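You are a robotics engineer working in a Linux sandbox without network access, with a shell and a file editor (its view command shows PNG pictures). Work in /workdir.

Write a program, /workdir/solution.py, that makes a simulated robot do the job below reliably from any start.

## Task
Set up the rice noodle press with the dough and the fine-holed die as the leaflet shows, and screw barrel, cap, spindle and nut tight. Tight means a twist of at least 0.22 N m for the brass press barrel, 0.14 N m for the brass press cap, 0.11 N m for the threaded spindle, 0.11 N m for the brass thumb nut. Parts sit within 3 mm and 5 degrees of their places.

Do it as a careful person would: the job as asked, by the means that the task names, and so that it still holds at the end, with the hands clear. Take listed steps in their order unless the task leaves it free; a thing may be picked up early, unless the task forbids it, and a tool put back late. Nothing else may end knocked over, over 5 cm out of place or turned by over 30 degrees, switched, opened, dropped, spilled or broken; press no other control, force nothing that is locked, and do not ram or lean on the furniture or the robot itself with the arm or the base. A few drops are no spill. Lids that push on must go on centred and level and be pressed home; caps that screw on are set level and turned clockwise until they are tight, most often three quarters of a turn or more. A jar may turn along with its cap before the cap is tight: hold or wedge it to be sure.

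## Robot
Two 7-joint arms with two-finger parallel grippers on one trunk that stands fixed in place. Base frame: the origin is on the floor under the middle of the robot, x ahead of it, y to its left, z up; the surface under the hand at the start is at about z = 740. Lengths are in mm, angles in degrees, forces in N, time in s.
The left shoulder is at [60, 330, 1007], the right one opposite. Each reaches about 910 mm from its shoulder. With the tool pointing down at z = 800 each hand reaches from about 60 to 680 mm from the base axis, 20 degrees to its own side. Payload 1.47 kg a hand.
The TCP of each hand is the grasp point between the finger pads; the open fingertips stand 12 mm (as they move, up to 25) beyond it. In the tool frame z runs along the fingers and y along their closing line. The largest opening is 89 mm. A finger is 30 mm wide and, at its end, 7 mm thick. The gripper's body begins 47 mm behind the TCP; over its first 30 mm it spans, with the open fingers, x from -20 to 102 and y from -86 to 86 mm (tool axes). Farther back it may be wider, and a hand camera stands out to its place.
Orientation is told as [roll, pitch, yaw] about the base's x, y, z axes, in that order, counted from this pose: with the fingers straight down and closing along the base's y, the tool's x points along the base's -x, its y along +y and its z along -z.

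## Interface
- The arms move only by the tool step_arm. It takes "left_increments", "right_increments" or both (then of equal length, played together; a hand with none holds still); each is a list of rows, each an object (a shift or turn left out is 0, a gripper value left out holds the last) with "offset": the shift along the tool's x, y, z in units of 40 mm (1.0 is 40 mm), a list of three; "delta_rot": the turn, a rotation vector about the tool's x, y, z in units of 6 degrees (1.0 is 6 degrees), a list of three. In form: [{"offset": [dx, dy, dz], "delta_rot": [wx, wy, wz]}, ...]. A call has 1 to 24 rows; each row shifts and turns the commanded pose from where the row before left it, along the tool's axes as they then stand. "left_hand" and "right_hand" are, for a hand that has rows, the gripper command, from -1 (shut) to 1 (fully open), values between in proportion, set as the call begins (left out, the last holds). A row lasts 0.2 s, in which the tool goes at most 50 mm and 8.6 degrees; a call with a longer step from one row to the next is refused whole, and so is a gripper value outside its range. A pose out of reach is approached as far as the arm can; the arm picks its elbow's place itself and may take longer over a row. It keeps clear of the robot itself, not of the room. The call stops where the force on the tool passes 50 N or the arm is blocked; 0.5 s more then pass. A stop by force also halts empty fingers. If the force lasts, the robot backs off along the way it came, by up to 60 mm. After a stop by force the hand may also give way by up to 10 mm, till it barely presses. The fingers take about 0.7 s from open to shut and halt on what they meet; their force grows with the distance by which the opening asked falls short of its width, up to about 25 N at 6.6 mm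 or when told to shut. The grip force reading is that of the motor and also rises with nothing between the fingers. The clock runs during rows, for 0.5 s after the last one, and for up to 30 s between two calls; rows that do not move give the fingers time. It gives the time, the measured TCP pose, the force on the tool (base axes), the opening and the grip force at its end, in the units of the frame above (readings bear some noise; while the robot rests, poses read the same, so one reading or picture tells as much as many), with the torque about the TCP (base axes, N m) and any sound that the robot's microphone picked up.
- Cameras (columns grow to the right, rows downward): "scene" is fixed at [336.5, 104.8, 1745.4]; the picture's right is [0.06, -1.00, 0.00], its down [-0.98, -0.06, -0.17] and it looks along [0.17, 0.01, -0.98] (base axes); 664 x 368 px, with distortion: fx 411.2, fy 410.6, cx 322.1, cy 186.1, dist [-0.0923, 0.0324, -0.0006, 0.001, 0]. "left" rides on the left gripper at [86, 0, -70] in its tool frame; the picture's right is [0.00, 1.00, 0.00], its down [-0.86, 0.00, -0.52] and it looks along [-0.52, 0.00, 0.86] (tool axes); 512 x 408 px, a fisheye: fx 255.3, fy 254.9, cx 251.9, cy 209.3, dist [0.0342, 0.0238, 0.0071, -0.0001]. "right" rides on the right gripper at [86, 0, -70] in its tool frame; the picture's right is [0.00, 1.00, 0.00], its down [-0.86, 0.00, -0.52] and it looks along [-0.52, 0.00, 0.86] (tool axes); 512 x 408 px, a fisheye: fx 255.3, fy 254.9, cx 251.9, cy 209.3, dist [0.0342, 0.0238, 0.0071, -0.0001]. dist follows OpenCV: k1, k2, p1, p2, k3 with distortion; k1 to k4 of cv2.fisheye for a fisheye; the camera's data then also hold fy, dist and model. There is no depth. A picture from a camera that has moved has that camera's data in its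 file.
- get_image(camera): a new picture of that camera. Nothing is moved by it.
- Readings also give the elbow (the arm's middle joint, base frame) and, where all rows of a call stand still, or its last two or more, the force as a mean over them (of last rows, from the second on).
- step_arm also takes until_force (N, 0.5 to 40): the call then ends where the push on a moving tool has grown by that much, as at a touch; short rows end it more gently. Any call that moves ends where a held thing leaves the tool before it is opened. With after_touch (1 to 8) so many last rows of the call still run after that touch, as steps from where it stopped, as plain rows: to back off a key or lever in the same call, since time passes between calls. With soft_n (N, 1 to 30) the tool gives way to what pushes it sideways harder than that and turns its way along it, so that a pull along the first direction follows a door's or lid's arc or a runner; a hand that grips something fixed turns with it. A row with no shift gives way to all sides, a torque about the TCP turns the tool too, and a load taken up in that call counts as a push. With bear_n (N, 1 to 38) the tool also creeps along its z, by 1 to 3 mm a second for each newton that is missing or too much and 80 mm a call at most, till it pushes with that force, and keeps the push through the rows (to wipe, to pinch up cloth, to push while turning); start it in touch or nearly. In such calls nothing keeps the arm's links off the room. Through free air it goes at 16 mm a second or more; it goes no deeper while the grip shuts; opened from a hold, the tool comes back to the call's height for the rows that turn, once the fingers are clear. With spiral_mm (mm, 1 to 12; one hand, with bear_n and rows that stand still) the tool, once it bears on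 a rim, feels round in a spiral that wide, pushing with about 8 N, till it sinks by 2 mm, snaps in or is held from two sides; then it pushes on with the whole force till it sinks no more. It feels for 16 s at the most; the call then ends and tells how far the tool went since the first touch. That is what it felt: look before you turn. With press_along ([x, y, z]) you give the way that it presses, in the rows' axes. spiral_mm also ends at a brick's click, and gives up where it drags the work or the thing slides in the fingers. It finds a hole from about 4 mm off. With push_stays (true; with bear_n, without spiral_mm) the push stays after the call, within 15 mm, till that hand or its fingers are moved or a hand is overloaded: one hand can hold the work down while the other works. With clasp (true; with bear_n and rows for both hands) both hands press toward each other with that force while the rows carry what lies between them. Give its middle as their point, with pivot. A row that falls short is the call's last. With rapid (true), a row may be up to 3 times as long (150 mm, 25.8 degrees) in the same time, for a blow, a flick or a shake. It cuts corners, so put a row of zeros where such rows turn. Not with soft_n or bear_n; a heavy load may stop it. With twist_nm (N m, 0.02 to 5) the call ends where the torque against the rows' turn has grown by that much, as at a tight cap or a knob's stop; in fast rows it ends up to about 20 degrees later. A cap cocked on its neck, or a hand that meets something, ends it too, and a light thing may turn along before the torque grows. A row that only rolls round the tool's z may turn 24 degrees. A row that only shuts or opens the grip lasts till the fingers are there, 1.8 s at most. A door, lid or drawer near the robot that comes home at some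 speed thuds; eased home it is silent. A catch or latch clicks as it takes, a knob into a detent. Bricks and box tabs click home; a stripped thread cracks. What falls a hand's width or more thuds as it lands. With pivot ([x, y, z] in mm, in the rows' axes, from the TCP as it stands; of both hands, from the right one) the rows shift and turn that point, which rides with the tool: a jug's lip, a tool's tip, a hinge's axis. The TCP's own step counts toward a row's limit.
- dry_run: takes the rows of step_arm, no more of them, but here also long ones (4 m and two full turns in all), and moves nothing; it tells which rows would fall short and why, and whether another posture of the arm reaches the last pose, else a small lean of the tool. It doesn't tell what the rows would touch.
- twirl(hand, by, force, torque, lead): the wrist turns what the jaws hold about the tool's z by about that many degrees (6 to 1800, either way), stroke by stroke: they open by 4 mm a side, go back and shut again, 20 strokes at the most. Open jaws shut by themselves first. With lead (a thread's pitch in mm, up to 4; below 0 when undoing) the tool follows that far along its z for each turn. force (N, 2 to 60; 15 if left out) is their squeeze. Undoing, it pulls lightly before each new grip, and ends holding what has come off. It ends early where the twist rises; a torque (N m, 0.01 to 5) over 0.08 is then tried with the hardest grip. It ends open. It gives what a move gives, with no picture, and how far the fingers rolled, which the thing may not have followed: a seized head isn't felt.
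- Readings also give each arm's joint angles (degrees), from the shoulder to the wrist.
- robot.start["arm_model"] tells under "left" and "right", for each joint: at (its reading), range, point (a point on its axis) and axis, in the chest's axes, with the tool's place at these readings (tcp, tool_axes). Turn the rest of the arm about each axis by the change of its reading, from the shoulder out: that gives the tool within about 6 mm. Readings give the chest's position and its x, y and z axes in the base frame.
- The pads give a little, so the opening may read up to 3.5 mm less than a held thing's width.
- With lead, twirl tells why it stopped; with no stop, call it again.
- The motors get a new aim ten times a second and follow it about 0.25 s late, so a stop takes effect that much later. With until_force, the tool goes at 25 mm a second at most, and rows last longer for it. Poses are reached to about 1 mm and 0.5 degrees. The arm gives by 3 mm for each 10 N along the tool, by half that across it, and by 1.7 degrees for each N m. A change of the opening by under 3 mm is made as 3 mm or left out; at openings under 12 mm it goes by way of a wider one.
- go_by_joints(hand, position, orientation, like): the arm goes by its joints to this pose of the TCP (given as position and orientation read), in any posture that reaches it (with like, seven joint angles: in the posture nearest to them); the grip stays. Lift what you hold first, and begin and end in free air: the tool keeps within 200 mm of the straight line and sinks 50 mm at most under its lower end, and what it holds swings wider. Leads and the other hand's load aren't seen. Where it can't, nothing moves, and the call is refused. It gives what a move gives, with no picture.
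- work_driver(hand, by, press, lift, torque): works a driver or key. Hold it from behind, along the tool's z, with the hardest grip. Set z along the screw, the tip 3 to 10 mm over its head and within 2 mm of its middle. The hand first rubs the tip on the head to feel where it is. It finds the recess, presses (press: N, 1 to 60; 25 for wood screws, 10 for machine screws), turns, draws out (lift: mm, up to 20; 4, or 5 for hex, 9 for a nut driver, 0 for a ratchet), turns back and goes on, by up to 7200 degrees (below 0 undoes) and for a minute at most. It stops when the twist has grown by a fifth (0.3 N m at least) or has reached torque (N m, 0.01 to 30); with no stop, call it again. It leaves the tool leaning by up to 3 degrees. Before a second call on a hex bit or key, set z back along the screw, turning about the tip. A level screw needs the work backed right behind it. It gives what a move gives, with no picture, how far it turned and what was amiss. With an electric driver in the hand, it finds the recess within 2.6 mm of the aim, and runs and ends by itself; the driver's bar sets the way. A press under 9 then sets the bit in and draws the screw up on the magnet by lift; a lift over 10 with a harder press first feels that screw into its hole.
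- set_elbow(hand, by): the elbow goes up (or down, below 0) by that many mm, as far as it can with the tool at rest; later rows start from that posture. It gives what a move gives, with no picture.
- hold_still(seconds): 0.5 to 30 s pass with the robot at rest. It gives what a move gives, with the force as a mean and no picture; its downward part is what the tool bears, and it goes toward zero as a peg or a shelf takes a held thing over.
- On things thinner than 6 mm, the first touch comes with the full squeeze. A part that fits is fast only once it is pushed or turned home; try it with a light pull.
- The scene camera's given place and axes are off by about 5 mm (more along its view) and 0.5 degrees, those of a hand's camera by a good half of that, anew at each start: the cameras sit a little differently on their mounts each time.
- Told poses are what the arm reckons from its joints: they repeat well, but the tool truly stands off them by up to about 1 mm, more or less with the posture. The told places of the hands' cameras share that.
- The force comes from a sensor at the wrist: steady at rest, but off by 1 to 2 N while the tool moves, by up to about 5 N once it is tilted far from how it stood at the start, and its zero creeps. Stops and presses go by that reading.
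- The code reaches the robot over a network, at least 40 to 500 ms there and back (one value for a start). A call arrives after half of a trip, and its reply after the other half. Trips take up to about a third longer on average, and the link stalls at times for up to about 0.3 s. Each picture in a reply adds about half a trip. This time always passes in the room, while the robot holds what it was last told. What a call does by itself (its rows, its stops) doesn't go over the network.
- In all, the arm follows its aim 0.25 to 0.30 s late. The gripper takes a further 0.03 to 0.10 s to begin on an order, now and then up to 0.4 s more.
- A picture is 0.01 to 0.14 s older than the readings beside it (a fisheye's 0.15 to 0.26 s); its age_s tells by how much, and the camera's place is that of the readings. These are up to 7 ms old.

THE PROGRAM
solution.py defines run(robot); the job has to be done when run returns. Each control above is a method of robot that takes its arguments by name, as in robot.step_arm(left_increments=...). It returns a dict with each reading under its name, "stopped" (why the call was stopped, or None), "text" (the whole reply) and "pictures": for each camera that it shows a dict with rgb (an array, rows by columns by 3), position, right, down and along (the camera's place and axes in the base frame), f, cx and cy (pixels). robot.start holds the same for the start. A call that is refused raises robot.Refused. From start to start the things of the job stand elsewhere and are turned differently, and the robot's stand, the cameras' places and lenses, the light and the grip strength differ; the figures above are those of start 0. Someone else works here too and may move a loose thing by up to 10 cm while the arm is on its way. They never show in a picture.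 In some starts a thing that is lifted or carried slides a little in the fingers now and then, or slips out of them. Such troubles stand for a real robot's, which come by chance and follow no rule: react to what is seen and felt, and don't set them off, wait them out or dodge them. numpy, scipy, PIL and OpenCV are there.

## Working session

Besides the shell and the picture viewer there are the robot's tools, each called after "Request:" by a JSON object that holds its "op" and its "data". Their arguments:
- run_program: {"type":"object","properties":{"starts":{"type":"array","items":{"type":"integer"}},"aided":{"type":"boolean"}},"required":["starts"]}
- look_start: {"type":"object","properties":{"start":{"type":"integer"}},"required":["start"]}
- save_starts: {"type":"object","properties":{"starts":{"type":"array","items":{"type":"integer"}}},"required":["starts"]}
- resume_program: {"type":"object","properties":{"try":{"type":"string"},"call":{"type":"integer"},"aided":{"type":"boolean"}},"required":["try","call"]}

Start 0 reads:
time: 0.0
left_position: [400.9, 231.3, 1087.7]
left_orientation: [0.0, -0.1, 0.0]
left_contact_force: [0.0, 0.0, 0.0]
left_ft_torque: [0.0, 0.0, 0.0]
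left_grip_width: 88.7
left_gripper_force: 0.1
left_joint angles: [83.9, -41.1, -45.8, 118.5, -28.2, 92.3, -135.2]
left_elbow: [80.1, 497.9, 1252.0]
right_position: [379.6, -95.7, 1124.1]
right_orientation: [0.1, -0.1, 0.0]
right_contact_force: [0.0, 0.0, 0.0]
right_ft_torque: [0.0, 0.0, 0.0]
right_grip_width: 88.7
right_gripper_force: 0.1
right_joint angles: [47.3, -15.2, -9.2, 106.7, -2.4, 88.2, -141.5]
right_elbow: [48.2, -356.2, 1303.0]
chest position: [-0.1, 0.0, 1007.0]
chest axes: [[1.0, 0.0, 0.0], [0.0, 1.0, 0.0], [0.0, 0.0, 1.0]]
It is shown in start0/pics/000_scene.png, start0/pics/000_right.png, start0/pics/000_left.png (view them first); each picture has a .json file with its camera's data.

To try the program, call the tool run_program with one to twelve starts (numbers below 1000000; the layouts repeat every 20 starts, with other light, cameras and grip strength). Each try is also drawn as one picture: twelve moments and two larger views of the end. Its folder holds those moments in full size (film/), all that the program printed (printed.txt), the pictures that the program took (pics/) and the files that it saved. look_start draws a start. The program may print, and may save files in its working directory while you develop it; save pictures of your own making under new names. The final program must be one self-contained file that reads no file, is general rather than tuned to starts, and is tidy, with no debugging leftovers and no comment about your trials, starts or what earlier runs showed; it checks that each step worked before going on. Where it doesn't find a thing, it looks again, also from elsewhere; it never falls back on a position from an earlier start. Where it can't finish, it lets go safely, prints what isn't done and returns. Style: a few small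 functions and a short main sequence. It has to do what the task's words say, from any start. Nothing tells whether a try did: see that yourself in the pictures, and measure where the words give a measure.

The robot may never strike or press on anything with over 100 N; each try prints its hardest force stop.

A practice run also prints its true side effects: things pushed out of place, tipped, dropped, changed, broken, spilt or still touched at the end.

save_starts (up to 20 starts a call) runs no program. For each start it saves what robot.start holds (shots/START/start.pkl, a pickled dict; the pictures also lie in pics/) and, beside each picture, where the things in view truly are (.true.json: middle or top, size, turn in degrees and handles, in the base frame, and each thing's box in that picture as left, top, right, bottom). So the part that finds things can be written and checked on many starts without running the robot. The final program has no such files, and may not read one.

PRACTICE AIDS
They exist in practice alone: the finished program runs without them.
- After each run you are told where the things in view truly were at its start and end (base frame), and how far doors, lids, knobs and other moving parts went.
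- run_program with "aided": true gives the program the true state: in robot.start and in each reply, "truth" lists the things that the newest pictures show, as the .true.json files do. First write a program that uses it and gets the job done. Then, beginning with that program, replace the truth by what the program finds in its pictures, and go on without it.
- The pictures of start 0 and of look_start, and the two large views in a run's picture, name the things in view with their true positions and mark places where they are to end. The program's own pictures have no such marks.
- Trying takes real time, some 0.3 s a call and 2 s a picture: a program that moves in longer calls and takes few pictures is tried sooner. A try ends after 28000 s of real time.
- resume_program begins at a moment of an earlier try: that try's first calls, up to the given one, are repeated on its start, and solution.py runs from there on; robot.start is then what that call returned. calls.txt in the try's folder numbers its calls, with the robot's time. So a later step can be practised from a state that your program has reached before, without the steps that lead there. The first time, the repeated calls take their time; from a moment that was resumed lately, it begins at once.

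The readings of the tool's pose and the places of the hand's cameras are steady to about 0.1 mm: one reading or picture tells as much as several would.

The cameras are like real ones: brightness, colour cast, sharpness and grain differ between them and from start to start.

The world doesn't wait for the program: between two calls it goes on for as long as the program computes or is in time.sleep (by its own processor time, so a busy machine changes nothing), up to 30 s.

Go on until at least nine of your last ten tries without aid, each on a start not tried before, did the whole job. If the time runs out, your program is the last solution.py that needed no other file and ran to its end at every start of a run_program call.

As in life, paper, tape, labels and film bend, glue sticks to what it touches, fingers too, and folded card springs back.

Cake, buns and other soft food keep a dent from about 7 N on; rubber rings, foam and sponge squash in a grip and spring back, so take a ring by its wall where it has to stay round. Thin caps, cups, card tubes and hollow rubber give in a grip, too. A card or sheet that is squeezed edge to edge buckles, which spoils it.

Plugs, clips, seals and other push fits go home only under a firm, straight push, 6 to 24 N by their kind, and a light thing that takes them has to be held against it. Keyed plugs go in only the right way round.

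```bash
cd /workdir; ls -laR . | head -50; cat start0/pics/*.json; nproc; free -g
```

```text
.:
total 16
drwxr-xr-x  4 agent agent 4096 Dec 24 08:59 .
drwxr-xr-x 22 root  root  4096 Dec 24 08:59 ..
drwxr-xr-x  2 agent agent 4096 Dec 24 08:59 pics
drwxr-xr-x  3 agent agent 4096 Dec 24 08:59 start0

./pics:
total 8
drwxr-xr-x 2 agent agent 4096 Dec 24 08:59 .
drwxr-xr-x 4 agent agent 4096 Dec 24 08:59 ..

./start0:
total 12
drwxr-xr-x 3 agent agent 4096 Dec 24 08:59 .
drwxr-xr-x 4 agent agent 4096 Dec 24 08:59 ..
drwxr-xr-x 2 agent agent 4096 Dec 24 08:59 pics

./start0/pics:
total 1044
drwxr-xr-x 2 agent agent   4096 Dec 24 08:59 .
drwxr-xr-x 3 agent agent   4096 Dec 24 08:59 ..
-rw-r--r-- 1 agent agent    269 Jan  1  1970 000_left.json
-rw-r--r-- 1 agent agent 340080 Jan  1  1970 000_left.png
-rw-r--r-- 1 agent agent    268 Jan  1  1970 000_right.json
-rw-r--r-- 1 agent agent 305604 Jan  1  1970 000_right.png
-rw-r--r-- 1 agent agent    272 Jan  1  1970 000_scene.json
-rw-r--r-- 1 agent agent 394089 Jan  1  1970 000_scene.png
{"position": [314.0, 231.0, 1156.9], "right": [0.0008, 1.0, 0.0006], "down": [0.8543, -0.0011, 0.5198], "along": [0.5199, 0.0002, -0.8543], "f": 255.3, "cx": 251.9, "cy": 209.3, "fy": 254.9, "dist": [0.0342, 0.0238, 0.0071, -0.0001], "model": "fisheye", "age_s": 0.229}{"position": [292.4, -95.7, 1193.7], "right": [0.0016, 1.0, 0.002], "down": [0.8543, -0.0024, 0.5199], "along": [0.5199, 0.0009, -0.8543], "f": 255.3, "cx": 251.9, "cy": 209.3, "fy": 254.9, "dist": [0.0342, 0.0238, 0.0071, -0.0001], "model": "fisheye", "age_s": 0.247}{"position": [336.5, 104.8, 1745.4], "right": [0.0629, -0.998, 0.0], "down": [-0.9827, -0.0619, -0.1748], "along": [0.1744, 0.011, -0.9846], "f": 411.2, "cx": 322.1, "cy": 186.1, "fy": 410.6, "dist": [-0.0923, 0.0324, -0.0006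, 0.001, 0], "model": "radial", "age_s": 0.111}2
               total        used        free      shared  buff/cache   available
Mem:               3           0           3           0           0           3
Swap:              0           0           0
```

View /workdir/start0/pics/000_scene.png

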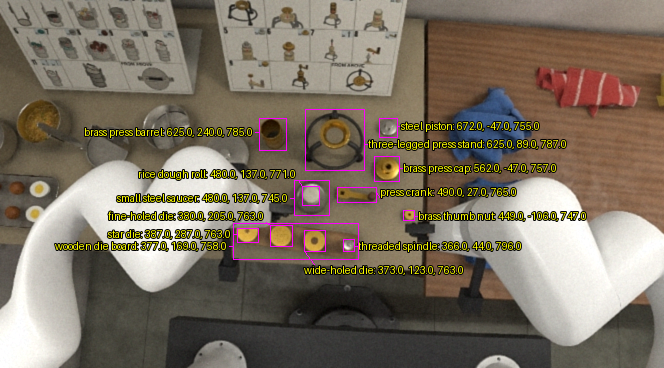

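View /workdir/start0/pics/000_right.png

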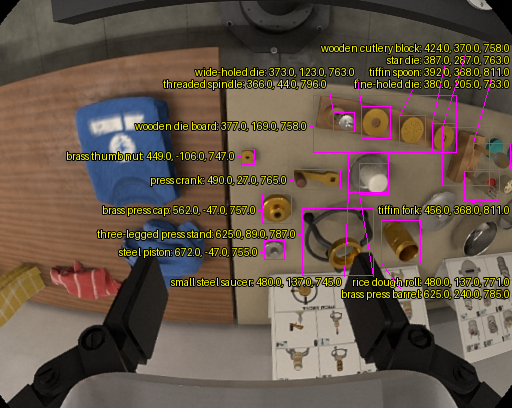

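View /workdir/start0/pics/000_left.png

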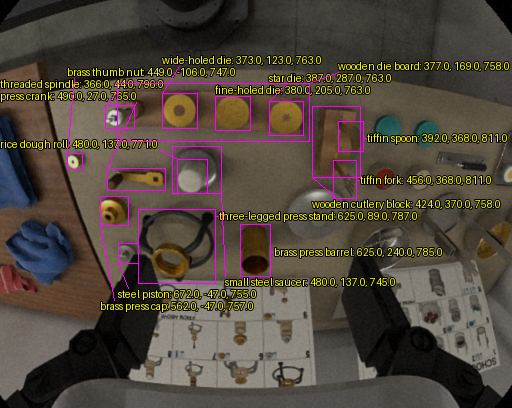

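Request:
{"op": "save_starts", "data": {"starts": [0,1,2,3,4,5,6,7,8,9,10,11,12,13,14,15,16,17,18,19]}}

```text
shots/0: start.pkl, pics/000_scene.true.json, pics/000_right.true.json, pics/000_left.true.json
shots/1: start.pkl, pics/000_scene.true.json, pics/000_right.true.json, pics/000_left.true.json
shots/2: start.pkl, pics/000_scene.true.json, pics/000_right.true.json, pics/000_left.true.json
shots/3: start.pkl, pics/000_scene.true.json, pics/000_right.true.json, pics/000_left.true.json
shots/4: start.pkl, pics/000_scene.true.json, pics/000_right.true.json, pics/000_left.true.json
shots/5: start.pkl, pics/000_scene.true.json, pics/000_right.true.json, pics/000_left.true.json
shots/6: start.pkl, pics/000_scene.true.json, pics/000_right.true.json, pics/000_left.true.json
shots/7: start.pkl, pics/000_scene.true.json, pics/000_right.true.json, pics/000_left.true.json
shots/8: start.pkl, pics/000_scene.true.json, pics/000_right.true.json, pics/000_left.true.json
shots/9: start.pkl, pics/000_scene.true.json, pics/000_right.true.json, pics/000_left.true.json
shots/10: start.pkl, pics/000_scene.true.json, pics/000_right.true.json, pics/000_left.true.json
shots/11: start.pkl, pics/000_scene.true.json, pics/000_right.true.json, pics/000_left.true.json
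shots/12: start.pkl, pics/000_scene.true.json, pics/000_right.true.json, pics/000_left.true.json
shots/13: start.pkl, pics/000_scene.true.json, pics/000_right.true.json, pics/000_left.true.json
shots/14: start.pkl, pics/000_scene.true.json, pics/000_right.true.json, pics/000_left.true.json
shots/15: start.pkl, pics/000_scene.true.json, pics/000_right.true.json, pics/000_left.true.json
shots/16: start.pkl, pics/000_scene.true.json, pics/000_right.true.json, pics/000_left.true.json
shots/17: start.pkl, pics/000_scene.true.json, pics/000_right.true.json, pics/000_left.true.json
shots/18: start.pkl, pics/000_scene.true.json, pics/000_right.true.json, pics/000_left.true.json
shots/19: start.pkl, pics/000_scene.true.json, pics/000_right.true.json, pics/000_left.true.json
```

```bash
cd /workdir; ls shots/0 shots/0/pics; cat shots/0/pics/000_scene.true.json; echo; python3 -c "
import pickle
d=pickle.load(open('shots/0/start.pkl','rb'))
for k,v in d.items():
    if k=='pictures':
        for c,p in v.items(): print(c,{a:(b if a!='rgb' else b.shape) for a,b in p.items()})
    else: print(k,repr(v))
"; python3 -c "import cv2,scipy,numpy,sys;print(cv2.__version__,scipy.__version__,numpy.__version__,sys.version)"; pip list 2>/dev/null
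```

```text
shots/0:
pics
start.pkl

shots/0/pics:
000_left.json
000_left.png
000_left.true.json
000_right.json
000_right.png
000_right.true.json
000_scene.json
000_scene.png
000_scene.true.json
{"time_s": 0.0, "things": [{"name": "three-legged press stand", "centre": [625.0, 89.0, 787.0], "size": [150.0, 159.0, 94.0], "yaw": -87.0, "tilt": 0, "foot_top_z": [740.0, 834.0], "box": [305, 109, 364, 170]}, {"name": "fine-holed die", "centre": [380.0, 205.0, 763.0], "size": [51.0, 51.0, 3.0], "yaw": 85.0, "tilt": 0, "foot_top_z": [762.0, 765.0], "box": [270, 225, 292, 246]}, {"name": "rice dough roll", "centre": [480.0, 137.0, 771.0], "size": [41.0, 41.0, 55.0], "yaw": 93.0, "tilt": 0, "foot_top_z": [744.0, 799.0], "box": [302, 186, 319, 205]}, {"name": "steel piston", "centre": [672.0, -47.0, 755.0], "size": [44.0, 44.0, 30.0], "yaw": -137.0, "tilt": 0, "foot_top_z": [740.0, 770.0], "box": [379, 118, 397, 137]}, {"name": "press crank", "centre": [490.0, 27.0, 765.0], "size": [93.0, 24.0, 50.0], "yaw": -97.0, "tilt": 0, "foot_top_z": [740.0, 790.0], "box": [337, 187, 376, 202]}, {"name": "brass press barrel", "centre": [625.0, 240.0, 785.0], "size": [52.0, 52.0, 90.0], "yaw": 24.0, "tilt": 0, "foot_top_z": [740.0, 830.0], "box": [259, 118, 286, 150]}, {"name": "brass press cap", "centre": [562.0, -47.0, 757.0], "size": [60.0, 60.0, 34.0], "yaw": -11.0, "tilt": 0, "foot_top_z": [740.0, 774.0], "box": [374, 156, 399, 181]}, {"name": "threaded spindle", "centre": [366.0, 44.0, 796.0], "size": [24.0, 24.0, 97.0], "yaw": 85.0, "tilt": 0, "foot_top_z": [748.0, 845.0], "box": [343, 239, 354, 251]}, {"name": "brass thumb nut", "centre": [449.0, -106.0, 747.0], "size": [25.0, 25.0, 15.0], "yaw": 103.0, "tilt": 0, "foot_top_z": [740.0, 755.0], "box": [403, 210, 414, 220]}, {"name": "tiffin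 spoon", "centre": [392.0, 368.0, 811.0], "size": [5.0, 28.0, 130.0], "yaw": -90.0, "tilt": 2, "foot_top_z": [746.0, 876.0]}, {"name": "tiffin fork", "centre": [456.0, 368.0, 811.0], "size": [3.0, 22.0, 130.0], "yaw": -90.0, "tilt": 2, "foot_top_z": [746.0, 876.0]}, {"name": "star die", "centre": [387.0, 287.0, 763.0], "size": [51.0, 51.0, 3.0], "yaw": 85.0, "tilt": 0, "foot_top_z": [762.0, 765.0], "box": [237, 228, 258, 242]}, {"name": "wide-holed die", "centre": [373.0, 123.0, 763.0], "size": [51.0, 51.0, 3.0], "yaw": 85.0, "tilt": 0, "foot_top_z": [762.0, 765.0], "box": [304, 230, 325, 251]}, {"name": "wooden die board", "centre": [377.0, 169.0, 758.0], "size": [300.0, 60.0, 36.0], "yaw": -95.0, "tilt": 0, "foot_top_z": [740.0, 776.0], "box": [233, 223, 358, 259]}, {"name": "wooden cutlery block", "centre": [424.0, 370.0, 758.0], "size": [50.0, 110.0, 36.0], "yaw": -90.0, "tilt": 0, "foot_top_z": [740.0, 776.0]}, {"name": "small steel saucer", "centre": [480.0, 137.0, 745.0], "size": [86.0, 82.0, 10.0], "yaw": 93.0, "tilt": 0, "foot_top_z": [740.0, 750.0], "box": [294, 180, 329, 215]}]}
stopped None
text 'time: 0.0\nleft_position: [400.9, 231.3, 1087.7]\nleft_orientation: [0.0, -0.1, 0.0]\nleft_contact_force: [0.0, 0.0, 0.0]\nleft_ft_torque: [0.0, 0.0, 0.0]\nleft_grip_width: 88.7\nleft_gripper_force: 0.1\nleft_joint angles: [83.9, -41.1, -45.8, 118.5, -28.2, 92.3, -135.2]\nleft_elbow: [80.1, 497.9, 1252.0]\nright_position: [379.6, -95.7, 1124.1]\nright_orientation: [0.1, -0.1, 0.0]\nright_contact_force: [0.0, 0.0, 0.0]\nright_ft_torque: [0.0, 0.0, 0.0]\nright_grip_width: 88.7\nright_gripper_force: 0.1\nright_joint angles: [47.3, -15.2, -9.2, 106.7, -2.4, 88.2, -141.5]\nright_elbow: [48.2, -356.2, 1303.0]\nchest position: [-0.1, 0.0, 1007.0]\nchest axes: [[1.0, 0.0, 0.0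], [0.0, 1.0, 0.0], [0.0, 0.0, 1.0]]'
time 0.0
left_position [400.9, 231.3, 1087.7]
left_orientation [0.0, -0.1, 0.0]
left_contact_force [0.0, 0.0, 0.0]
left_ft_torque [0.0, 0.0, 0.0]
left_grip_width 88.7
left_gripper_force 0.1
left_joint angles [83.9, -41.1, -45.8, 118.5, -28.2, 92.3, -135.2]
left_elbow [80.1, 497.9, 1252.0]
right_position [379.6, -95.7, 1124.1]
right_orientation [0.1, -0.1, 0.0]
right_contact_force [0.0, 0.0, 0.0]
right_ft_torque [0.0, 0.0, 0.0]
right_grip_width 88.7
right_gripper_force 0.1
right_joint angles [47.3, -15.2, -9.2, 106.7, -2.4, 88.2, -141.5]
right_elbow [48.2, -356.2, 1303.0]
chest position [-0.1, 0.0, 1007.0]
chest axes [[1.0, 0.0, 0.0], [0.0, 1.0, 0.0], [0.0, 0.0, 1.0]]
scene {'position': array([ 336.5,  104.8, 1745.4]), 'right': array([ 0.0629, -0.998 ,  0.    ]), 'down': array([-0.9827, -0.0619, -0.1748]), 'along': array([ 0.1744,  0.011 , -0.9846]), 'f': 411.2, 'cx': 322.1, 'cy': 186.1, 'fy': 410.6, 'dist': array([-0.0923,  0.0324, -0.0006,  0.001 ,  0.    ]), 'model': 'radial', 'age_s': 0.111, 'rgb': (368, 664, 3)}
right {'position': array([ 292.4,  -95.7, 1193.7]), 'right': array([0.0016, 1.    , 0.002 ]), 'down': array([ 0.8543, -0.0024,  0.5199]), 'along': array([ 0.5199,  0.0009, -0.8543]), 'f': 255.3, 'cx': 251.9, 'cy': 209.3, 'fy': 254.9, 'dist': array([ 0.0342,  0.0238,  0.0071, -0.0001]), 'model': 'fisheye', 'age_s': 0.247, 'rgb': (408, 512, 3)}
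left {'position': array([ 314. ,  231. , 1156.9]), 'right': array([8.e-04, 1.e+00, 6.e-04]), 'down': array([ 0.8543, -0.0011,  0.5198]), 'along': array([ 5.199e-01,  2.000e-04, -8.543e-01]), 'f': 255.3, 'cx': 251.9, 'cy': 209.3, 'fy': 254.9, 'dist': array([ 0.0342,  0.0238,  0.0071, -0.0001]), 'model': 'fisheye', 'age_s': 0.229, 'rgb': (408, 512, 3)}
arm_model {'left': {'at': [83.86, -41.08, -45.82, 118.54, -28.24, 92.33, -135.19], 'range': [[-175.0, 175.0], [-116.0, 118.0], [-175.0, 175.0], [-3.0, 181.0], [-175.0, 175.0], [-95.0, 178.0], [-175.0, 175.0]], 'point': [[60.0, 330.0, 0.0], [60.0, 330.0, 0.0], [39.4, 521.4, 220.8], [79.8, 498.1, 244.9], [346.4, 285.0, 327.6], [346.4, 285.0, 327.6], [400.6, 231.5, 230.7]], 'axis': [[0.0, 0.0, -1.0], [0.9943, 0.1069, 0.0], [0.0703, -0.6534, -0.7537], [0.6352, 0.6119, -0.4713], [-0.7093, 0.7037, -0.0422], [0.7043, 0.7099, 0.0017], [-0.0023, -0.0001, 1.0]], 'slides': [False, False, False, False, False, False, False], 'tcp': [400.9, 231.5, 80.9], 'tool_axes': [[-1.0, -0.0007, -0.0023], [-0.0007, 1.0, 0.0001], [0.0023, 0.0001, -1.0]]}, 'right': {'at': [47.33, -15.25, -9.2, 106.74, -2.42, 88.15, -141.47], 'range': [[-175.0, 175.0], [-116.0, 118.0], [-175.0, 175.0], [-3.0, 181.0], [-175.0, 175.0], [-95.0, 178.0], [-175.0, 175.0]], 'point': [[60.0, -330.0, 0.0], [60.0, -330.0, 0.0], [7.8, -386.6, 282.7], [47.8, -355.6, 296.3], [319.5, -143.5, 363.7], [319.5, -143.5, 363.7], [379.2, -96.0, 266.9]], 'axis': [[0.0, 0.0, 1.0], [-0.7352, 0.6778, 0.0], [-0.1782, -0.1933, 0.9648], [-0.6213, 0.7825, 0.042], [0.782, 0.6225, -0.0294], [-0.6228, 0.7824, -0.0002], [0.0024, 0.0016, -1.0]], 'slides': [False, False, False, False, False, False, False], 'tcp': [379.6, -95.7, 117.1], 'tool_axes': [[-1.0, 0.0002, -0.0024], [0.0002, 1.0, 0.0016], [0.0024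, 0.0016, -1.0]]}}
4.12.0 1.16.1 2.3.5 3.13.15 (main, Aug  5 2026, 12:25:43) [GCC 15.3.0]
```

```bash
cd /workdir; mkdir -p dev tmp; python3 -c "
import cv2,numpy as np
for k in range(0,20,6):
    ims=[cv2.imread(f'shots/{i}/pics/000_scene.png') for i in range(k,min(k+6,20))]
    while len(ims)<6: ims.append(ims[0]*0)
    print([i.shape for i in ims])
    cv2.imwrite(f'tmp/m{k}.png',np.vstack([np.hstack(ims[j:j+2]) for j in (0,2,4)]))
"
python3 -c "
import json,pickle
for i in range(20):
    T={}
    for c in ('scene','left','right'):
        for t in json.load(open(f'shots/{i}/pics/000_{c}.true.json'))['things']: T[t['name']]=t
    d=pickle.load(open(f'shots/{i}/start.pkl','rb'))
    print(i,d['left_position'],d['right_position'],d['chest position'],d['pictures']['scene']['position'])
    print('   ',' | '.join(f\"{n.split()[-1] if 'die' not in n else n[:4]} {t['centre'][0]:.0f},{t['centre'][1]:.0f},{t['foot_top_z'][0]:.0f} y{t['yaw']:.0f}\" for n,t in T.items() if 'tiffin' not in n))
"
```

```text
[(368, 664, 3), (368, 664, 3), (368, 664, 3), (368, 664, 3), (368, 664, 3), (368, 664, 3)]
[(368, 664, 3), (368, 664, 3), (368, 664, 3), (368, 664, 3), (368, 664, 3), (368, 664, 3)]
[(368, 664, 3), (368, 664, 3), (368, 664, 3), (368, 664, 3), (368, 664, 3), (368, 664, 3)]
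[(368, 664, 3), (368, 664, 3), (368, 664, 3), (368, 664, 3), (368, 664, 3), (368, 664, 3)]
0 [400.9, 231.3, 1087.7] [379.6, -95.7, 1124.1] [-0.1, 0.0, 1007.0] [ 336.5  104.8 1745.4]
    stand 625,89,740 y-87 | fine 380,205,762 y85 | roll 480,137,744 y93 | piston 672,-47,740 y-137 | crank 490,27,740 y-97 | barrel 625,240,740 y24 | cap 562,-47,740 y-11 | spindle 366,44,748 y85 | nut 449,-106,740 y103 | star 387,287,762 y85 | wide 373,123,762 y85 | wood 377,169,740 y-95 | block 424,370,740 y-90 | saucer 480,137,740 y93
1 [460.7, 184.2, 1030.1] [414.9, -205.6, 1019.6] [-0.1, -0.0, 1007.1] [ 310.9   50.5 1741.4]
    stand 530,16,740 y-90 | fine 327,115,762 y95 | roll 474,167,744 y112 | piston 665,-63,740 y158 | crank 447,-124,740 y89 | barrel 609,198,740 y23 | cap 544,-125,740 y15 | spindle 340,-45,748 y95 | nut 683,96,740 y32 | saucer 474,167,740 y112 | star 320,197,762 y95 | t-shirt 389,-387,761 y-89 | block 374,320,740 y-90
2 [348.0, 179.6, 1115.1] [370.7, -126.1, 1126.8] [-0.1, 0.0, 1007.1] [ 313.9   92.7 1723.8]
    stand 588,23,740 y-88 | fine 365,60,762 y86 | roll 473,177,744 y110 | piston 641,-131,740 y-38 | crank 442,-81,740 y-102 | barrel 602,189,740 y-166 | cap 528,-134,740 y74 | spindle 355,-100,748 y86 | nut 284,-53,740 y-103 | star 370,142,762 y86 | wide 360,-21,762 y86 | block 374,320,740 y-90 | saucer 473,177,740 y110 | wood 363,25,740 y-94
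3 [396.9, 236.8, 1103.2] [436.1, -155.1, 1066.6] [-0.0, -0.1, 1007.0] [ 288.4    9.3 1784.3]
    stand 538,37,740 y-83 | fine 386,72,762 y92 | roll 560,191,744 y93 | piston 634,-100,740 y-119 | crank 399,-196,740 y129 | barrel 668,189,740 y-149 | cap 531,-104,740 y152 | spindle 391,-89,748 y92 | nut 470,209,740 y32 | wide 389,-10,762 y92 | star 384,154,762 y92 | block 424,320,740 y-90 | wood 387,36,740 y-88 | t-shirt 439,-387,761 y-89
4 [400.8, 231.6, 1065.6] [376.2, -110.2, 1118.2] [-0.1, 0.0, 1006.9] [ 221.7  139.9 1709.8]
    stand 511,39,740 y-90 | fine 332,63,762 y98 | roll 444,175,744 y91 | piston 623,-154,740 y93 | crank 414,-164,740 y-4 | barrel 632,245,740 y-108 | cap 537,-98,740 y52 | spindle 354,-97,748 y98 | nut 582,159,740 y-95 | block 374,320,740 y-90 | star 321,144,762 y98 | saucer 444,175,740 y91 | cup 434,422,740 y90
5 [382.9, 83.6, 1060.3] [405.0, -223.9, 1102.8] [0.1, -0.0, 1007.0] [ 239.5  -69.6 1750.5]
    stand 570,-63,740 y-83 | fine 338,17,762 y94 | roll 468,84,744 y82 | piston 626,-217,740 y-112 | crank 404,-268,740 y40 | barrel 596,65,740 y178 | cap 543,-233,740 y-72 | spindle 349,-144,748 y94 | nut 446,-39,740 y61 | star 332,99,762 y94 | saucer 468,84,740 y82 | block 374,220,740 y-90 | wide 343,-65,762 y94 | wood 340,-19,740 y-86
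6 [464.2, 244.2, 1049.6] [420.8, -192.3, 1073.9] [0.1, -0.1, 1007.1] [ 217.6   10.8 2080.3]
    stand 609,28,740 y-85 | fine 395,162,762 y95 | roll 509,180,744 y90 | piston 669,-108,740 y-86 | crank 426,-119,740 y-48 | barrel 690,193,740 y-86 | cap 603,189,740 y-14 | spindle 409,2,748 y95 | nut 530,-142,740 y169 | star 387,244,762 y95 | block 424,320,740 y-90 | saucer 509,180,740 y90 | wood 398,126,740 y-85
7 [403.7, 226.1, 1104.0] [447.4, -118.1, 1038.0] [-0.0, -0.0, 1007.1] [ 301.2  120.  1736.4]
    stand 573,18,740 y-90 | fine 314,21,762 y91 | roll 487,161,744 y96 | piston 629,-142,740 y-164 | crank 399,-58,740 y-91 | barrel 625,161,740 y130 | cap 503,-120,740 y120 | spindle 316,-140,748 y91 | nut 375,193,740 y112 | wide 315,-61,762 y91 | wood 314,-15,740 y-89 | block 374,320,740 y-90 | star 312,103,762 y91 | saucer 487,161,740 y96
8 [432.0, 165.9, 1034.9] [442.8, -135.5, 1049.5] [-0.1, 0.1, 1006.9] [ 316.1   74.6 1713.3]
    stand 555,30,740 y-86 | fine 341,70,762 y93 | roll 447,177,744 y96 | piston 642,-116,740 y-117 | crank 451,-125,740 y-82 | barrel 600,165,740 y-118 | cap 534,-117,740 y105 | spindle 349,-91,748 y93 | nut 425,80,740 y-168 | star 337,152,762 y93 | saucer 447,177,740 y96 | block 374,320,740 y-90 | wide 345,-12,762 y93 | wood 343,34,740 y-87
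9 [419.6, 195.2, 1088.2] [433.4, -161.6, 1054.6] [0.1, -0.1, 1007.1] [ 203.9   42.7 1704.6]
    stand 548,30,740 y76 | fine 327,48,762 y95 | roll 468,190,744 y94 | piston 570,-130,740 y-103 | crank 409,-14,740 y99 | barrel 636,239,740 y-96 | cap 478,-122,740 y-37 | spindle 341,-113,748 y95 | nut 345,244,740 y-18 | wide 334,-34,762 y95 | star 319,129,762 y95 | saucer 468,190,740 y94 | block 374,320,740 y-90 | wood 330,12,740 y-85
10 [366.3, 136.8, 1106.5] [390.5, -248.4, 1050.4] [-0.0, 0.0, 1006.9] [ 380.6    9.1 1740.6]
    stand 638,-25,740 y-90 | fine 425,44,762 y89 | roll 612,130,744 y99 | piston 700,-180,740 y29 | crank 506,-244,740 y58 | barrel 716,151,740 y60 | cap 607,-152,740 y-67 | spindle 421,-117,748 y89 | nut 751,-52,740 y-99 | star 426,126,762 y89 | t-shirt 499,-432,738 y-91 | wide 423,-38,762 y89 | block 474,270,740 y-90
11 [408.3, 216.7, 1092.7] [383.1, -82.4, 1122.9] [0.1, 0.2, 1007.0] [ 185.9 -691.2 1738.8]
    stand 504,84,740 y-88 | fine 360,142,762 y93 | roll 489,236,744 y85 | piston 624,-15,740 y89 | crank 428,-70,740 y-90 | barrel 589,250,740 y-167 | cap 502,-59,740 y-84 | spindle 369,-19,748 y93 | nut 288,25,740 y-75 | star 355,224,762 y93 | saucer 489,236,740 y85 | wide 364,60,762 y93 | wood 362,106,740 y-87 | block 374,370,740 y-90
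12 [375.8, 109.8, 1079.0] [411.2, -212.0, 1052.8] [0.0, -0.1, 1007.0] [ 225.1 -202.  1704.6]
    stand 572,11,740 y-91 | fine 345,102,762 y90 | roll 480,156,744 y74 | piston 599,-132,740 y77 | crank 419,-144,740 y-14 | barrel 579,144,740 y-102 | cap 524,-132,740 y96 | spindle 344,-59,748 y90 | nut 417,-58,740 y142 | star 346,184,762 y90 | wide 345,20,762 y90 | t-shirt 399,-382,738 y-91 | wood 345,66,740 y-90
13 [365.8, 139.7, 1092.1] [365.7, -140.4, 1129.4] [-0.2, 0.0, 1007.0] [ 268.7   71.2 1723.5]
    stand 544,-81,740 y-85 | fine 330,20,762 y93 | roll 434,83,744 y97 | piston 612,-233,740 y91 | crank 408,-60,740 y83 | barrel 568,62,740 y-27 | cap 511,-226,740 y-127 | spindle 339,-140,748 y93 | nut 625,180,740 y-138 | star 326,102,762 y93 | block 374,220,740 y-90 | saucer 434,83,740 y97 | wide 335,-62,762 y93 | wood 332,-16,740 y-87
14 [360.5, 152.9, 1099.9] [397.8, -236.4, 1100.2] [0.0, 0.2, 1006.9] [ 371.9  -15.7 1733.5]
    stand 628,29,740 y-92 | fine 391,81,762 y89 | roll 503,188,744 y88 | piston 709,-141,740 y4 | crank 475,-107,740 y-89 | barrel 476,81,740 y5 | cap 612,-117,740 y71 | spindle 390,-80,748 y89 | nut 400,-156,740 y6 | star 392,163,762 y89 | t-shirt 449,-382,738 y-91 | wide 391,-1,762 y89 | wood 391,45,740 y-91
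15 [368.2, 133.0, 1089.5] [427.1, -178.8, 1075.5] [-0.1, 0.1, 1006.9] [ 310.    36.5 1718.3]
    stand 606,-24,740 y-86 | fine 381,-21,762 y84 | roll 492,138,744 y87 | piston 686,-177,740 y58 | crank 469,-128,740 y-104 | barrel 614,151,740 y101 | cap 561,-165,740 y73 | spindle 365,-181,748 y84 | nut 681,124,740 y40 | wide 373,-103,762 y84 | star 389,60,762 y84 | wood 377,-57,740 y-96 | block 424,270,740 y-90 | saucer 492,138,740 y87
16 [417.1, 200.1, 1034.3] [354.7, -167.7, 1104.1] [-0.2, -0.2, 1006.8] [ 216.2  -84.  1732.9]
    stand 500,21,740 y-94 | fine 342,70,762 y92 | roll 502,186,744 y85 | piston 642,-55,740 y-134 | crank 414,-126,740 y77 | barrel 625,194,740 y26 | cap 485,-105,740 y90 | spindle 347,-91,748 y92 | nut 627,36,740 y-15 | star 340,152,762 y92 | saucer 502,186,740 y85 | block 374,320,740 y-90 | wood 343,34,740 y-88
17 [404.9, 224.0, 1051.6] [367.3, -138.1, 1100.8] [0.1, -0.1, 1006.9] [ 343.1  150.3 1736.6]
    stand 602,-8,740 y5 | fine 369,77,762 y87 | roll 476,143,744 y87 | piston 456,-63,740 y-75 | crank 523,-155,740 y-148 | barrel 622,143,740 y-36 | cap 680,-163,740 y-19 | spindle 362,-84,748 y87 | nut 379,224,740 y-85 | star 373,159,762 y87 | block 424,320,740 y-90 | saucer 476,143,740 y87 | wood 368,41,740 y-93
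18 [365.4, 140.8, 1095.3] [369.5, -129.4, 1108.6] [-0.1, -0.1, 1007.0] [ 174.2   -2.2 1767.1]
    stand 566,84,740 y-97 | fine 341,133,762 y90 | roll 459,230,744 y90 | piston 420,95,740 y13 | crank 340,-146,740 y48 | barrel 615,239,740 y21 | cap 531,-80,740 y91 | spindle 342,-28,748 y90 | nut 278,-59,740 y163 | star 341,215,762 y90 | wide 342,51,762 y90 | wood 342,97,740 y-90 | saucer 459,230,740 y90 | t-shirt 389,-337,761 y-89
19 [413.1, 207.9, 1043.8] [436.0, -155.6, 1027.8] [-0.1, 0.0, 1006.9] [ 313.7   25.2 1754.7]
    stand 626,-25,740 y172 | fine 400,10,762 y85 | roll 519,133,744 y95 | piston 760,-188,740 y-149 | crank 501,-122,740 y97 | barrel 666,140,740 y155 | cap 576,-163,740 y96 | spindle 386,-151,748 y85 | nut 438,175,740 y-41 | wide 393,-72,762 y85 | block 424,270,740 y-90 | star 408,91,762 y85 | wood 397,-26,740 y-95 | saucer 519,133,740 y95
```

View /workdir/tmp/m0.png

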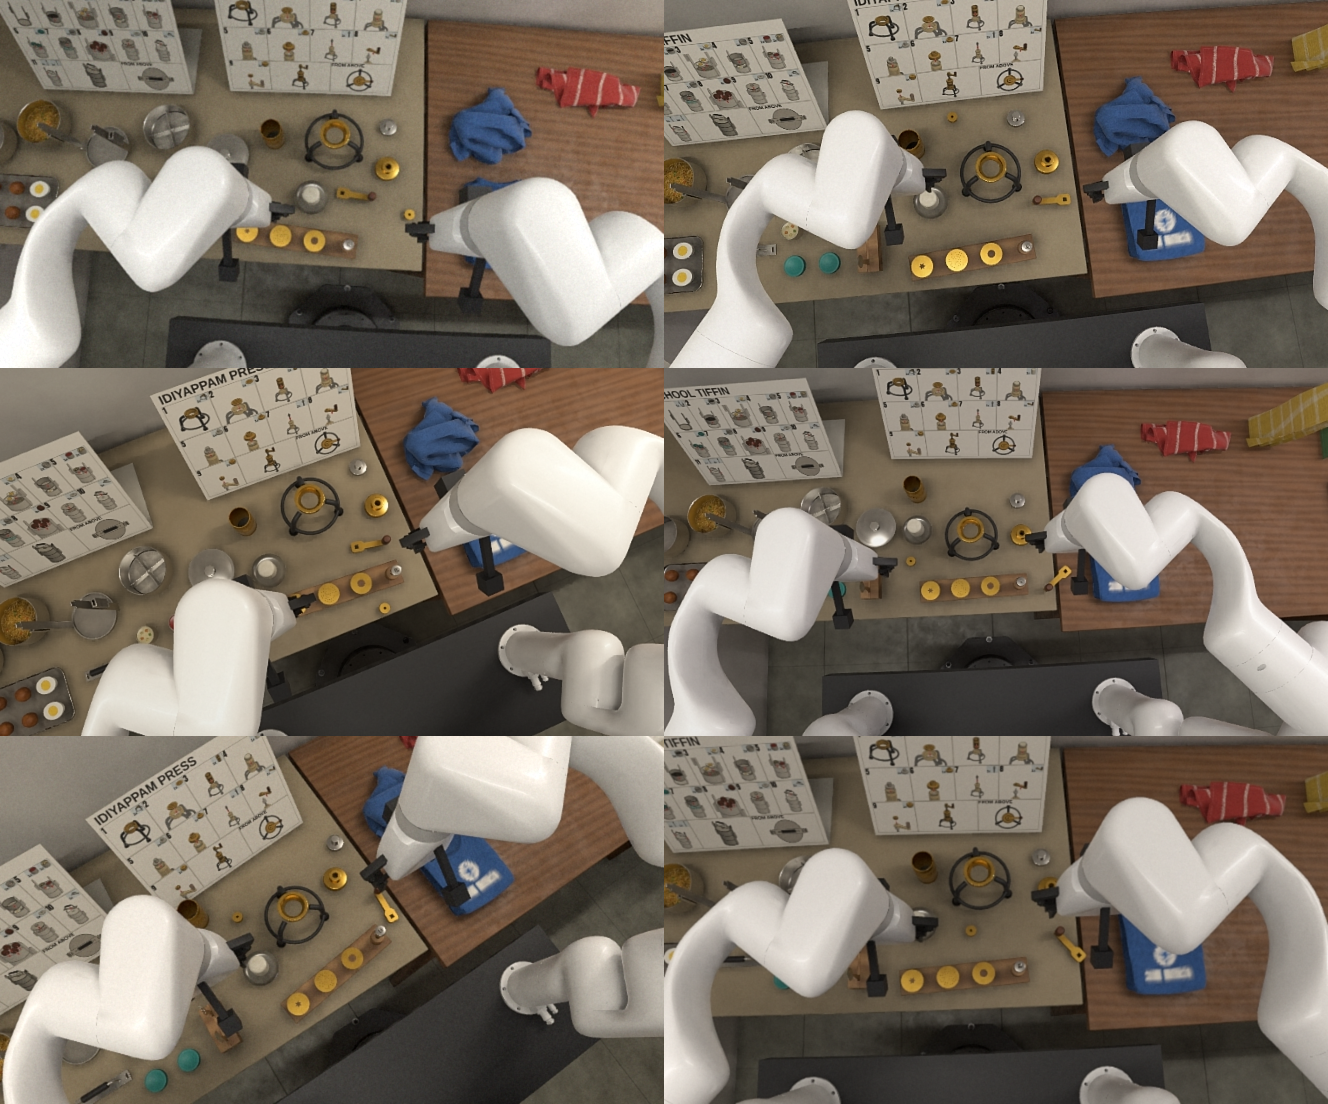

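```bash
cd /workdir; cat > dev/lib0.py <<'EOF'
import numpy as np, cv2, pickle, json
from scipy.spatial.transform import Rotation as Rot
DOWN = np.diag([-1.0, 1.0, -1.0])
def pose_R(rpy):
    return Rot.from_euler('xyz', rpy, degrees=True).as_matrix() @ DOWN
class Bot:
    def __init__(s, robot):
        s.r = robot; s.last = robot.start; s.truth={}; s.upd(robot.start); s.n=0
    def upd(s, rep):
        if 'left_position' in rep: s.last = rep
        t = rep.get('truth')
        if t:
            if isinstance(t, dict): t = t.get('things', t)
            for x in t: s.truth[x['name']] = x
        return rep
    def pos(s, h): return np.array(s.last[h+'_position'], float)
    def R(s, h): return pose_R(s.last[h+'_orientation'])
    def rows(s, h, p, R, mm=45., deg=8., n=None):
        p0, R0 = s.pos(h), s.R(h)
        p = p0 if p is None else np.array(p, float)
        R = R0 if R is None else R
        w = Rot.from_matrix(R0.T @ R).as_rotvec()
        n = n or max(1, int(np.ceil(max(np.linalg.norm(p-p0)/mm, np.degrees(np.linalg.norm(w))/deg))))
        out = []
        for i in range(n):
            Ri = R0 @ Rot.from_rotvec(w*i/n).as_matrix()
            out.append({'offset': (Ri.T @ (p-p0)/n/40).tolist(), 'delta_rot': (np.degrees(w)/n/6).tolist()})
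        return out
    def step(s, h, rows, grip=None, **kw):
        kw[h+'_increments'] = rows
        if grip is not None: kw[h+'_hand'] = float(np.clip(grip/89*2-1, -1, 1))
        return s.upd(s.r.step_arm(**kw))
    def move(s, h, p=None, rpy=None, grip=None, mm=45., deg=8., **kw):
        R = None if rpy is None else (pose_R(rpy) if np.ndim(rpy)==1 else rpy)
        rows = s.rows(h, p, R, mm, deg)
        for i in range(0, len(rows), 24):
            rep = s.step(h, rows[i:i+24], grip, **kw)
            if rep['stopped']: break
        return rep
    def grip(s, h, w, n=1):
        return s.step(h, [{}]*n, w)
    def show(s, h, tag=''):
        l = s.last
        print(tag, 't', l['time'], h, l[h+'_position'], l[h+'_orientation'], 'F', l[h+'_contact_force'], 'T', l[h+'_ft_torque'], 'w', l[h+'_grip_width'], 'gf', l[h+'_gripper_force'], 'j7', l[h+'_joint angles'][6], 'stop', l['stopped'], l.get('sound',''))
    def pic(s, cam):
        rep = s.upd(s.r.get_image(camera=cam))
        return rep['pictures'][cam]
    def tr(s, *names):
        for n,t in s.truth.items():
            if any(k in n for k in names): print('   TRUE', n, t['centre'], 'yaw', t['yaw'], 'tilt', t['tilt'], t['foot_top_z'])
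    def T(s, key):
        return [t for n,t in s.truth.items() if key in n][0]
CAM = np.array([86., 0, -70])
def cam_pose(target, dist, elev, yaw=0):
    """TCP pose so that the hand camera looks at target from dist, looking down by elev degrees."""
    R = pose_R([0, -(58.7-elev), yaw])
    along = R @ np.array([-0.52, 0, 0.854])
    c = np.array(target, float) - dist*along
    return c - R @ CAM, R
EOF
cat dev/lib0.py > solution.py; cat >> solution.py <<'EOF'
def run(robot):
    b = Bot(robot)
    print(robot.start.keys()); print(robot.start.get('truth'))
    h='right'
    rep=b.move('left',[330,400,1100],[0,0,0])
    print(rep.keys()); print(rep['text'])
    for tg,d,e in (([860,110,860],330,35),([860,110,860],260,35)):
        p,R=cam_pose(tg,d,e)
        rep=b.move(h,p,R,until_force=None) if False else b.move(h,p,R)
        print(p); b.show(h)
        b.pic(h)
    rep=robot.get_image(camera='scene'); print(rep.keys(), rep['text'])
EOF
```

```text
(no output)
```

Request:
{"op": "run_program", "data": {"starts": [0], "aided": true}}

```text
start 0: the program ran to its end; ended at 6 s after 6 calls; force stops 0; side effects: none; picture: runs/002_start0/film.png
truly, at the start (base frame, mm): three-legged press stand middle [625.0, 89.0, 787.0], turned -87.0 degrees; fine-holed die middle [380.0, 205.0, 763.0], turned 85.0 degrees; rice dough roll middle [480.0, 137.0, 771.0], turned 93.0 degrees; steel piston middle [672.0, -47.0, 755.0], turned -137.0 degrees; press crank middle [490.0, 27.0, 765.0], turned -97.0 degrees; brass press barrel middle [625.0, 240.0, 785.0], turned 24.0 degrees; brass press cap middle [562.0, -47.0, 757.0], turned -11.0 degrees; threaded spindle middle [366.0, 44.0, 796.0], turned 85.0 degrees; brass thumb nut middle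 [449.0, -106.0, 747.0], turned 103.0 degrees; tiffin spoon middle [392.0, 368.0, 811.0], turned -90.0 degrees; tiffin fork middle [456.0, 368.0, 811.0], turned -90.0 degrees; star die middle [387.0, 287.0, 763.0], turned 85.0 degrees; wide-holed die middle [373.0, 123.0, 763.0], turned 85.0 degrees; wooden die board middle [377.0, 169.0, 758.0], turned -95.0 degrees; wooden cutlery block middle [424.0, 370.0, 758.0], turned -90.0 degrees; small steel saucer middle [480.0, 137.0, 745.0], turned 93.0 degrees
truly, at the end (base frame, mm): three-legged press stand middle [625.0, 89.0, 787.0], turned -87.0 degrees; fine-holed die middle [380.0, 205.0, 763.0], turned 85.0 degrees; rice dough roll middle [480.0, 137.0, 771.0], turned 93.0 degrees; steel piston middle [672.0, -47.0, 755.0], turned -137.0 degrees; press crank middle [490.0, 27.0, 765.0], turned -97.0 degrees; brass press barrel middle [625.0, 240.0, 785.0], turned 24.0 degrees; brass press cap middle [562.0, -47.0, 757.0], turned -11.0 degrees; threaded spindle middle [366.0, 44.0, 796.0], turned 85.0 degrees; brass thumb nut middle [449.0, -106.0, 747.0], turned 103.0 degrees; leaflet middle [851.0, 159.0, 873.0], turned -89.0 degrees; tiffin spoon middle [392.0, 368.0, 811.0], turned -90.0 degrees; tiffin fork middle [456.0, 368.0, 811.0], turned -90.0 degrees; small steel saucer middle [480.0, 137.0, 745.0], turned 93.0 degrees; wooden cutlery block middle [424.0, 370.0, 758.0], turned -90.0 degrees; star die middle [387.0, 287.0, 763.0], turned 85.0 degrees; teal cup lid middle [399.0, 472.0, 746.0], turned 90.0 degrees
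'name': 'tiffin fork', 'centre': [456.0, 368.0, 811.0], 'size': [3.0, 22.0, 130.0], 'yaw': -90.0, 'tilt': 2, 'foot_top_z': [746.0, 876.0]}, {'name': 'star die', 'centre': [387.0, 287.0, 763.0], 'size': [51.0, 51.0, 3.0], 'yaw': 85.0, 'tilt': 0, 'foot_top_z': [762.0, 765.0]}, {'name': 'wide-holed die', 'centre': [373.0, 123.0, 763.0], 'size': [51.0, 51.0, 3.0], 'yaw': 85.0, 'tilt': 0, 'foot_top_z': [762.0, 765.0]}, {'name': 'wooden die board', 'centre': [377.0, 169.0, 758.0], 'size': [300.0, 60.0, 36.0], 'yaw': -95.0, 'tilt': 0, 'foot_top_z': [740.0, 776.0]}, {'name': 'wooden cutlery block', 'centre': [424.0, 370.0, 758.0], 'size': [50.0, 110.0, 36.0], 'yaw': -90.0, 'tilt': 0, 'foot_top_z': [740.0, 776.0]}, {'name': 'small steel saucer', 'centre': [480.0, 137.0, 745.0], 'size': [86.0, 82.0, 10.0], 'yaw': 93.0, 'tilt': 0, 'foot_top_z': [740.0, 750.0]}]
dict_keys(['stopped', 'text', 'time', 'left_position', 'left_orientation', 'left_contact_force', 'left_ft_torque', 'left_grip_width', 'left_gripper_force', 'left_joint angles', 'left_elbow', 'right_position', 'right_orientation', 'right_contact_force', 'right_ft_torque', 'right_grip_width', 'right_gripper_force', 'right_joint angles', 'right_elbow', "left joints allow a turn about the tool's z of", 'chest position', 'chest axes', 'truth', 'pictures'])
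time: 2.4
left_position: [330.6, 399.1, 1100.0]
left_orientation: [0.0, -0.1, 0.1]
left_contact_force: [0.1, -0.1, 0.1]
left_ft_torque: [0.02, 0.02, 0.0]
left_grip_width: 88.7
left_gripper_force: 0.1
left_joint angles: [65.6, -63.8, -38.0, 124.4, -36.0, 109.4, -147.0]
left_elbow: [-12.2, 566.0, 1173.1]
right_position: [379.5, -95.7, 1124.1]
right_orientation: [0.1, -0.1, 0.0]
right_contact_force: [-0.3, 0.3, 0.1]
right_ft_torque: [-0.04, -0.05, 0.0]
right_grip_width: 88.7
right_gripper_force: 0.1
right_joint angles: [47.3, -15.2, -9.2, 106.7, -2.4, 88.2, -141.5]
right_elbow: [48.2, -356.2, 1303.0]
left joints allow a turn about the tool's z of: [70.0, -360.0]
chest position: [-0.1, 0.0, 1007.0]
chest axes: [[1.0, 0.0, 0.0], [0.0, 1.0, 0.0], [0.0, 0.0, 1.0]]
[ 696.47870396  110.         1019.54892084]
 t 5.1 right [684.7, 101.4, 1022.9] [0.0, -22.8, -0.1] F [0.4, -0.2, -0.6] T [0.03, 0.01, 0.0] w 88.7 gf 0.1 j7 -142.2 stop None 
[753.83726044 110.         979.44151008]
 t 6.0 right [685.7, 101.6, 1021.5] [0.0, -22.9, -0.1] F [0.3, -0.2, -0.4] T [0.03, 0.01, 0.01] w 88.7 gf 0.1 j7 -142.2 stop None 
dict_keys(['stopped', 'text', 'taken', 'truth', 'pictures']) taken
```

```bash
cd /workdir; ls -R runs/002_start0; cat runs/002_start0/calls.txt; python3 -c "
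import cv2,glob
f=sorted(glob.glob('runs/002_start0/pics/*right.png'))[-1]
im=cv2.imread(f); im=cv2.rotate(im,cv2.ROTATE_180); cv2.imwrite('tmp/a.png',cv2.resize(im,None,fx=2.5,fy=2.5,interpolation=cv2.INTER_CUBIC))"
```

```text
runs/002_start0:
calls.txt
film
film.png
pics
printed.txt
solution.py

runs/002_start0/film:
00_0s.png
01_0s.png
02_5s.png
03_5s.png
04_5s.png
05_5s.png
06_6s.png
07_6s.png
08_6s.png
09_6s.png
10_6s.png
11_6s.png

runs/002_start0/pics:
000_left.json
000_left.png
000_right.json
000_right.png
000_scene.json
000_scene.png
004_right.json
004_right.png
006_right.json
006_right.png
007_scene.json
007_scene.png
1 2.4 s step_arm
2 5.1 s step_arm
3 5.2 s get_image
4 6.0 s step_arm
5 6.1 s get_image
6 6.2 s get_image
```

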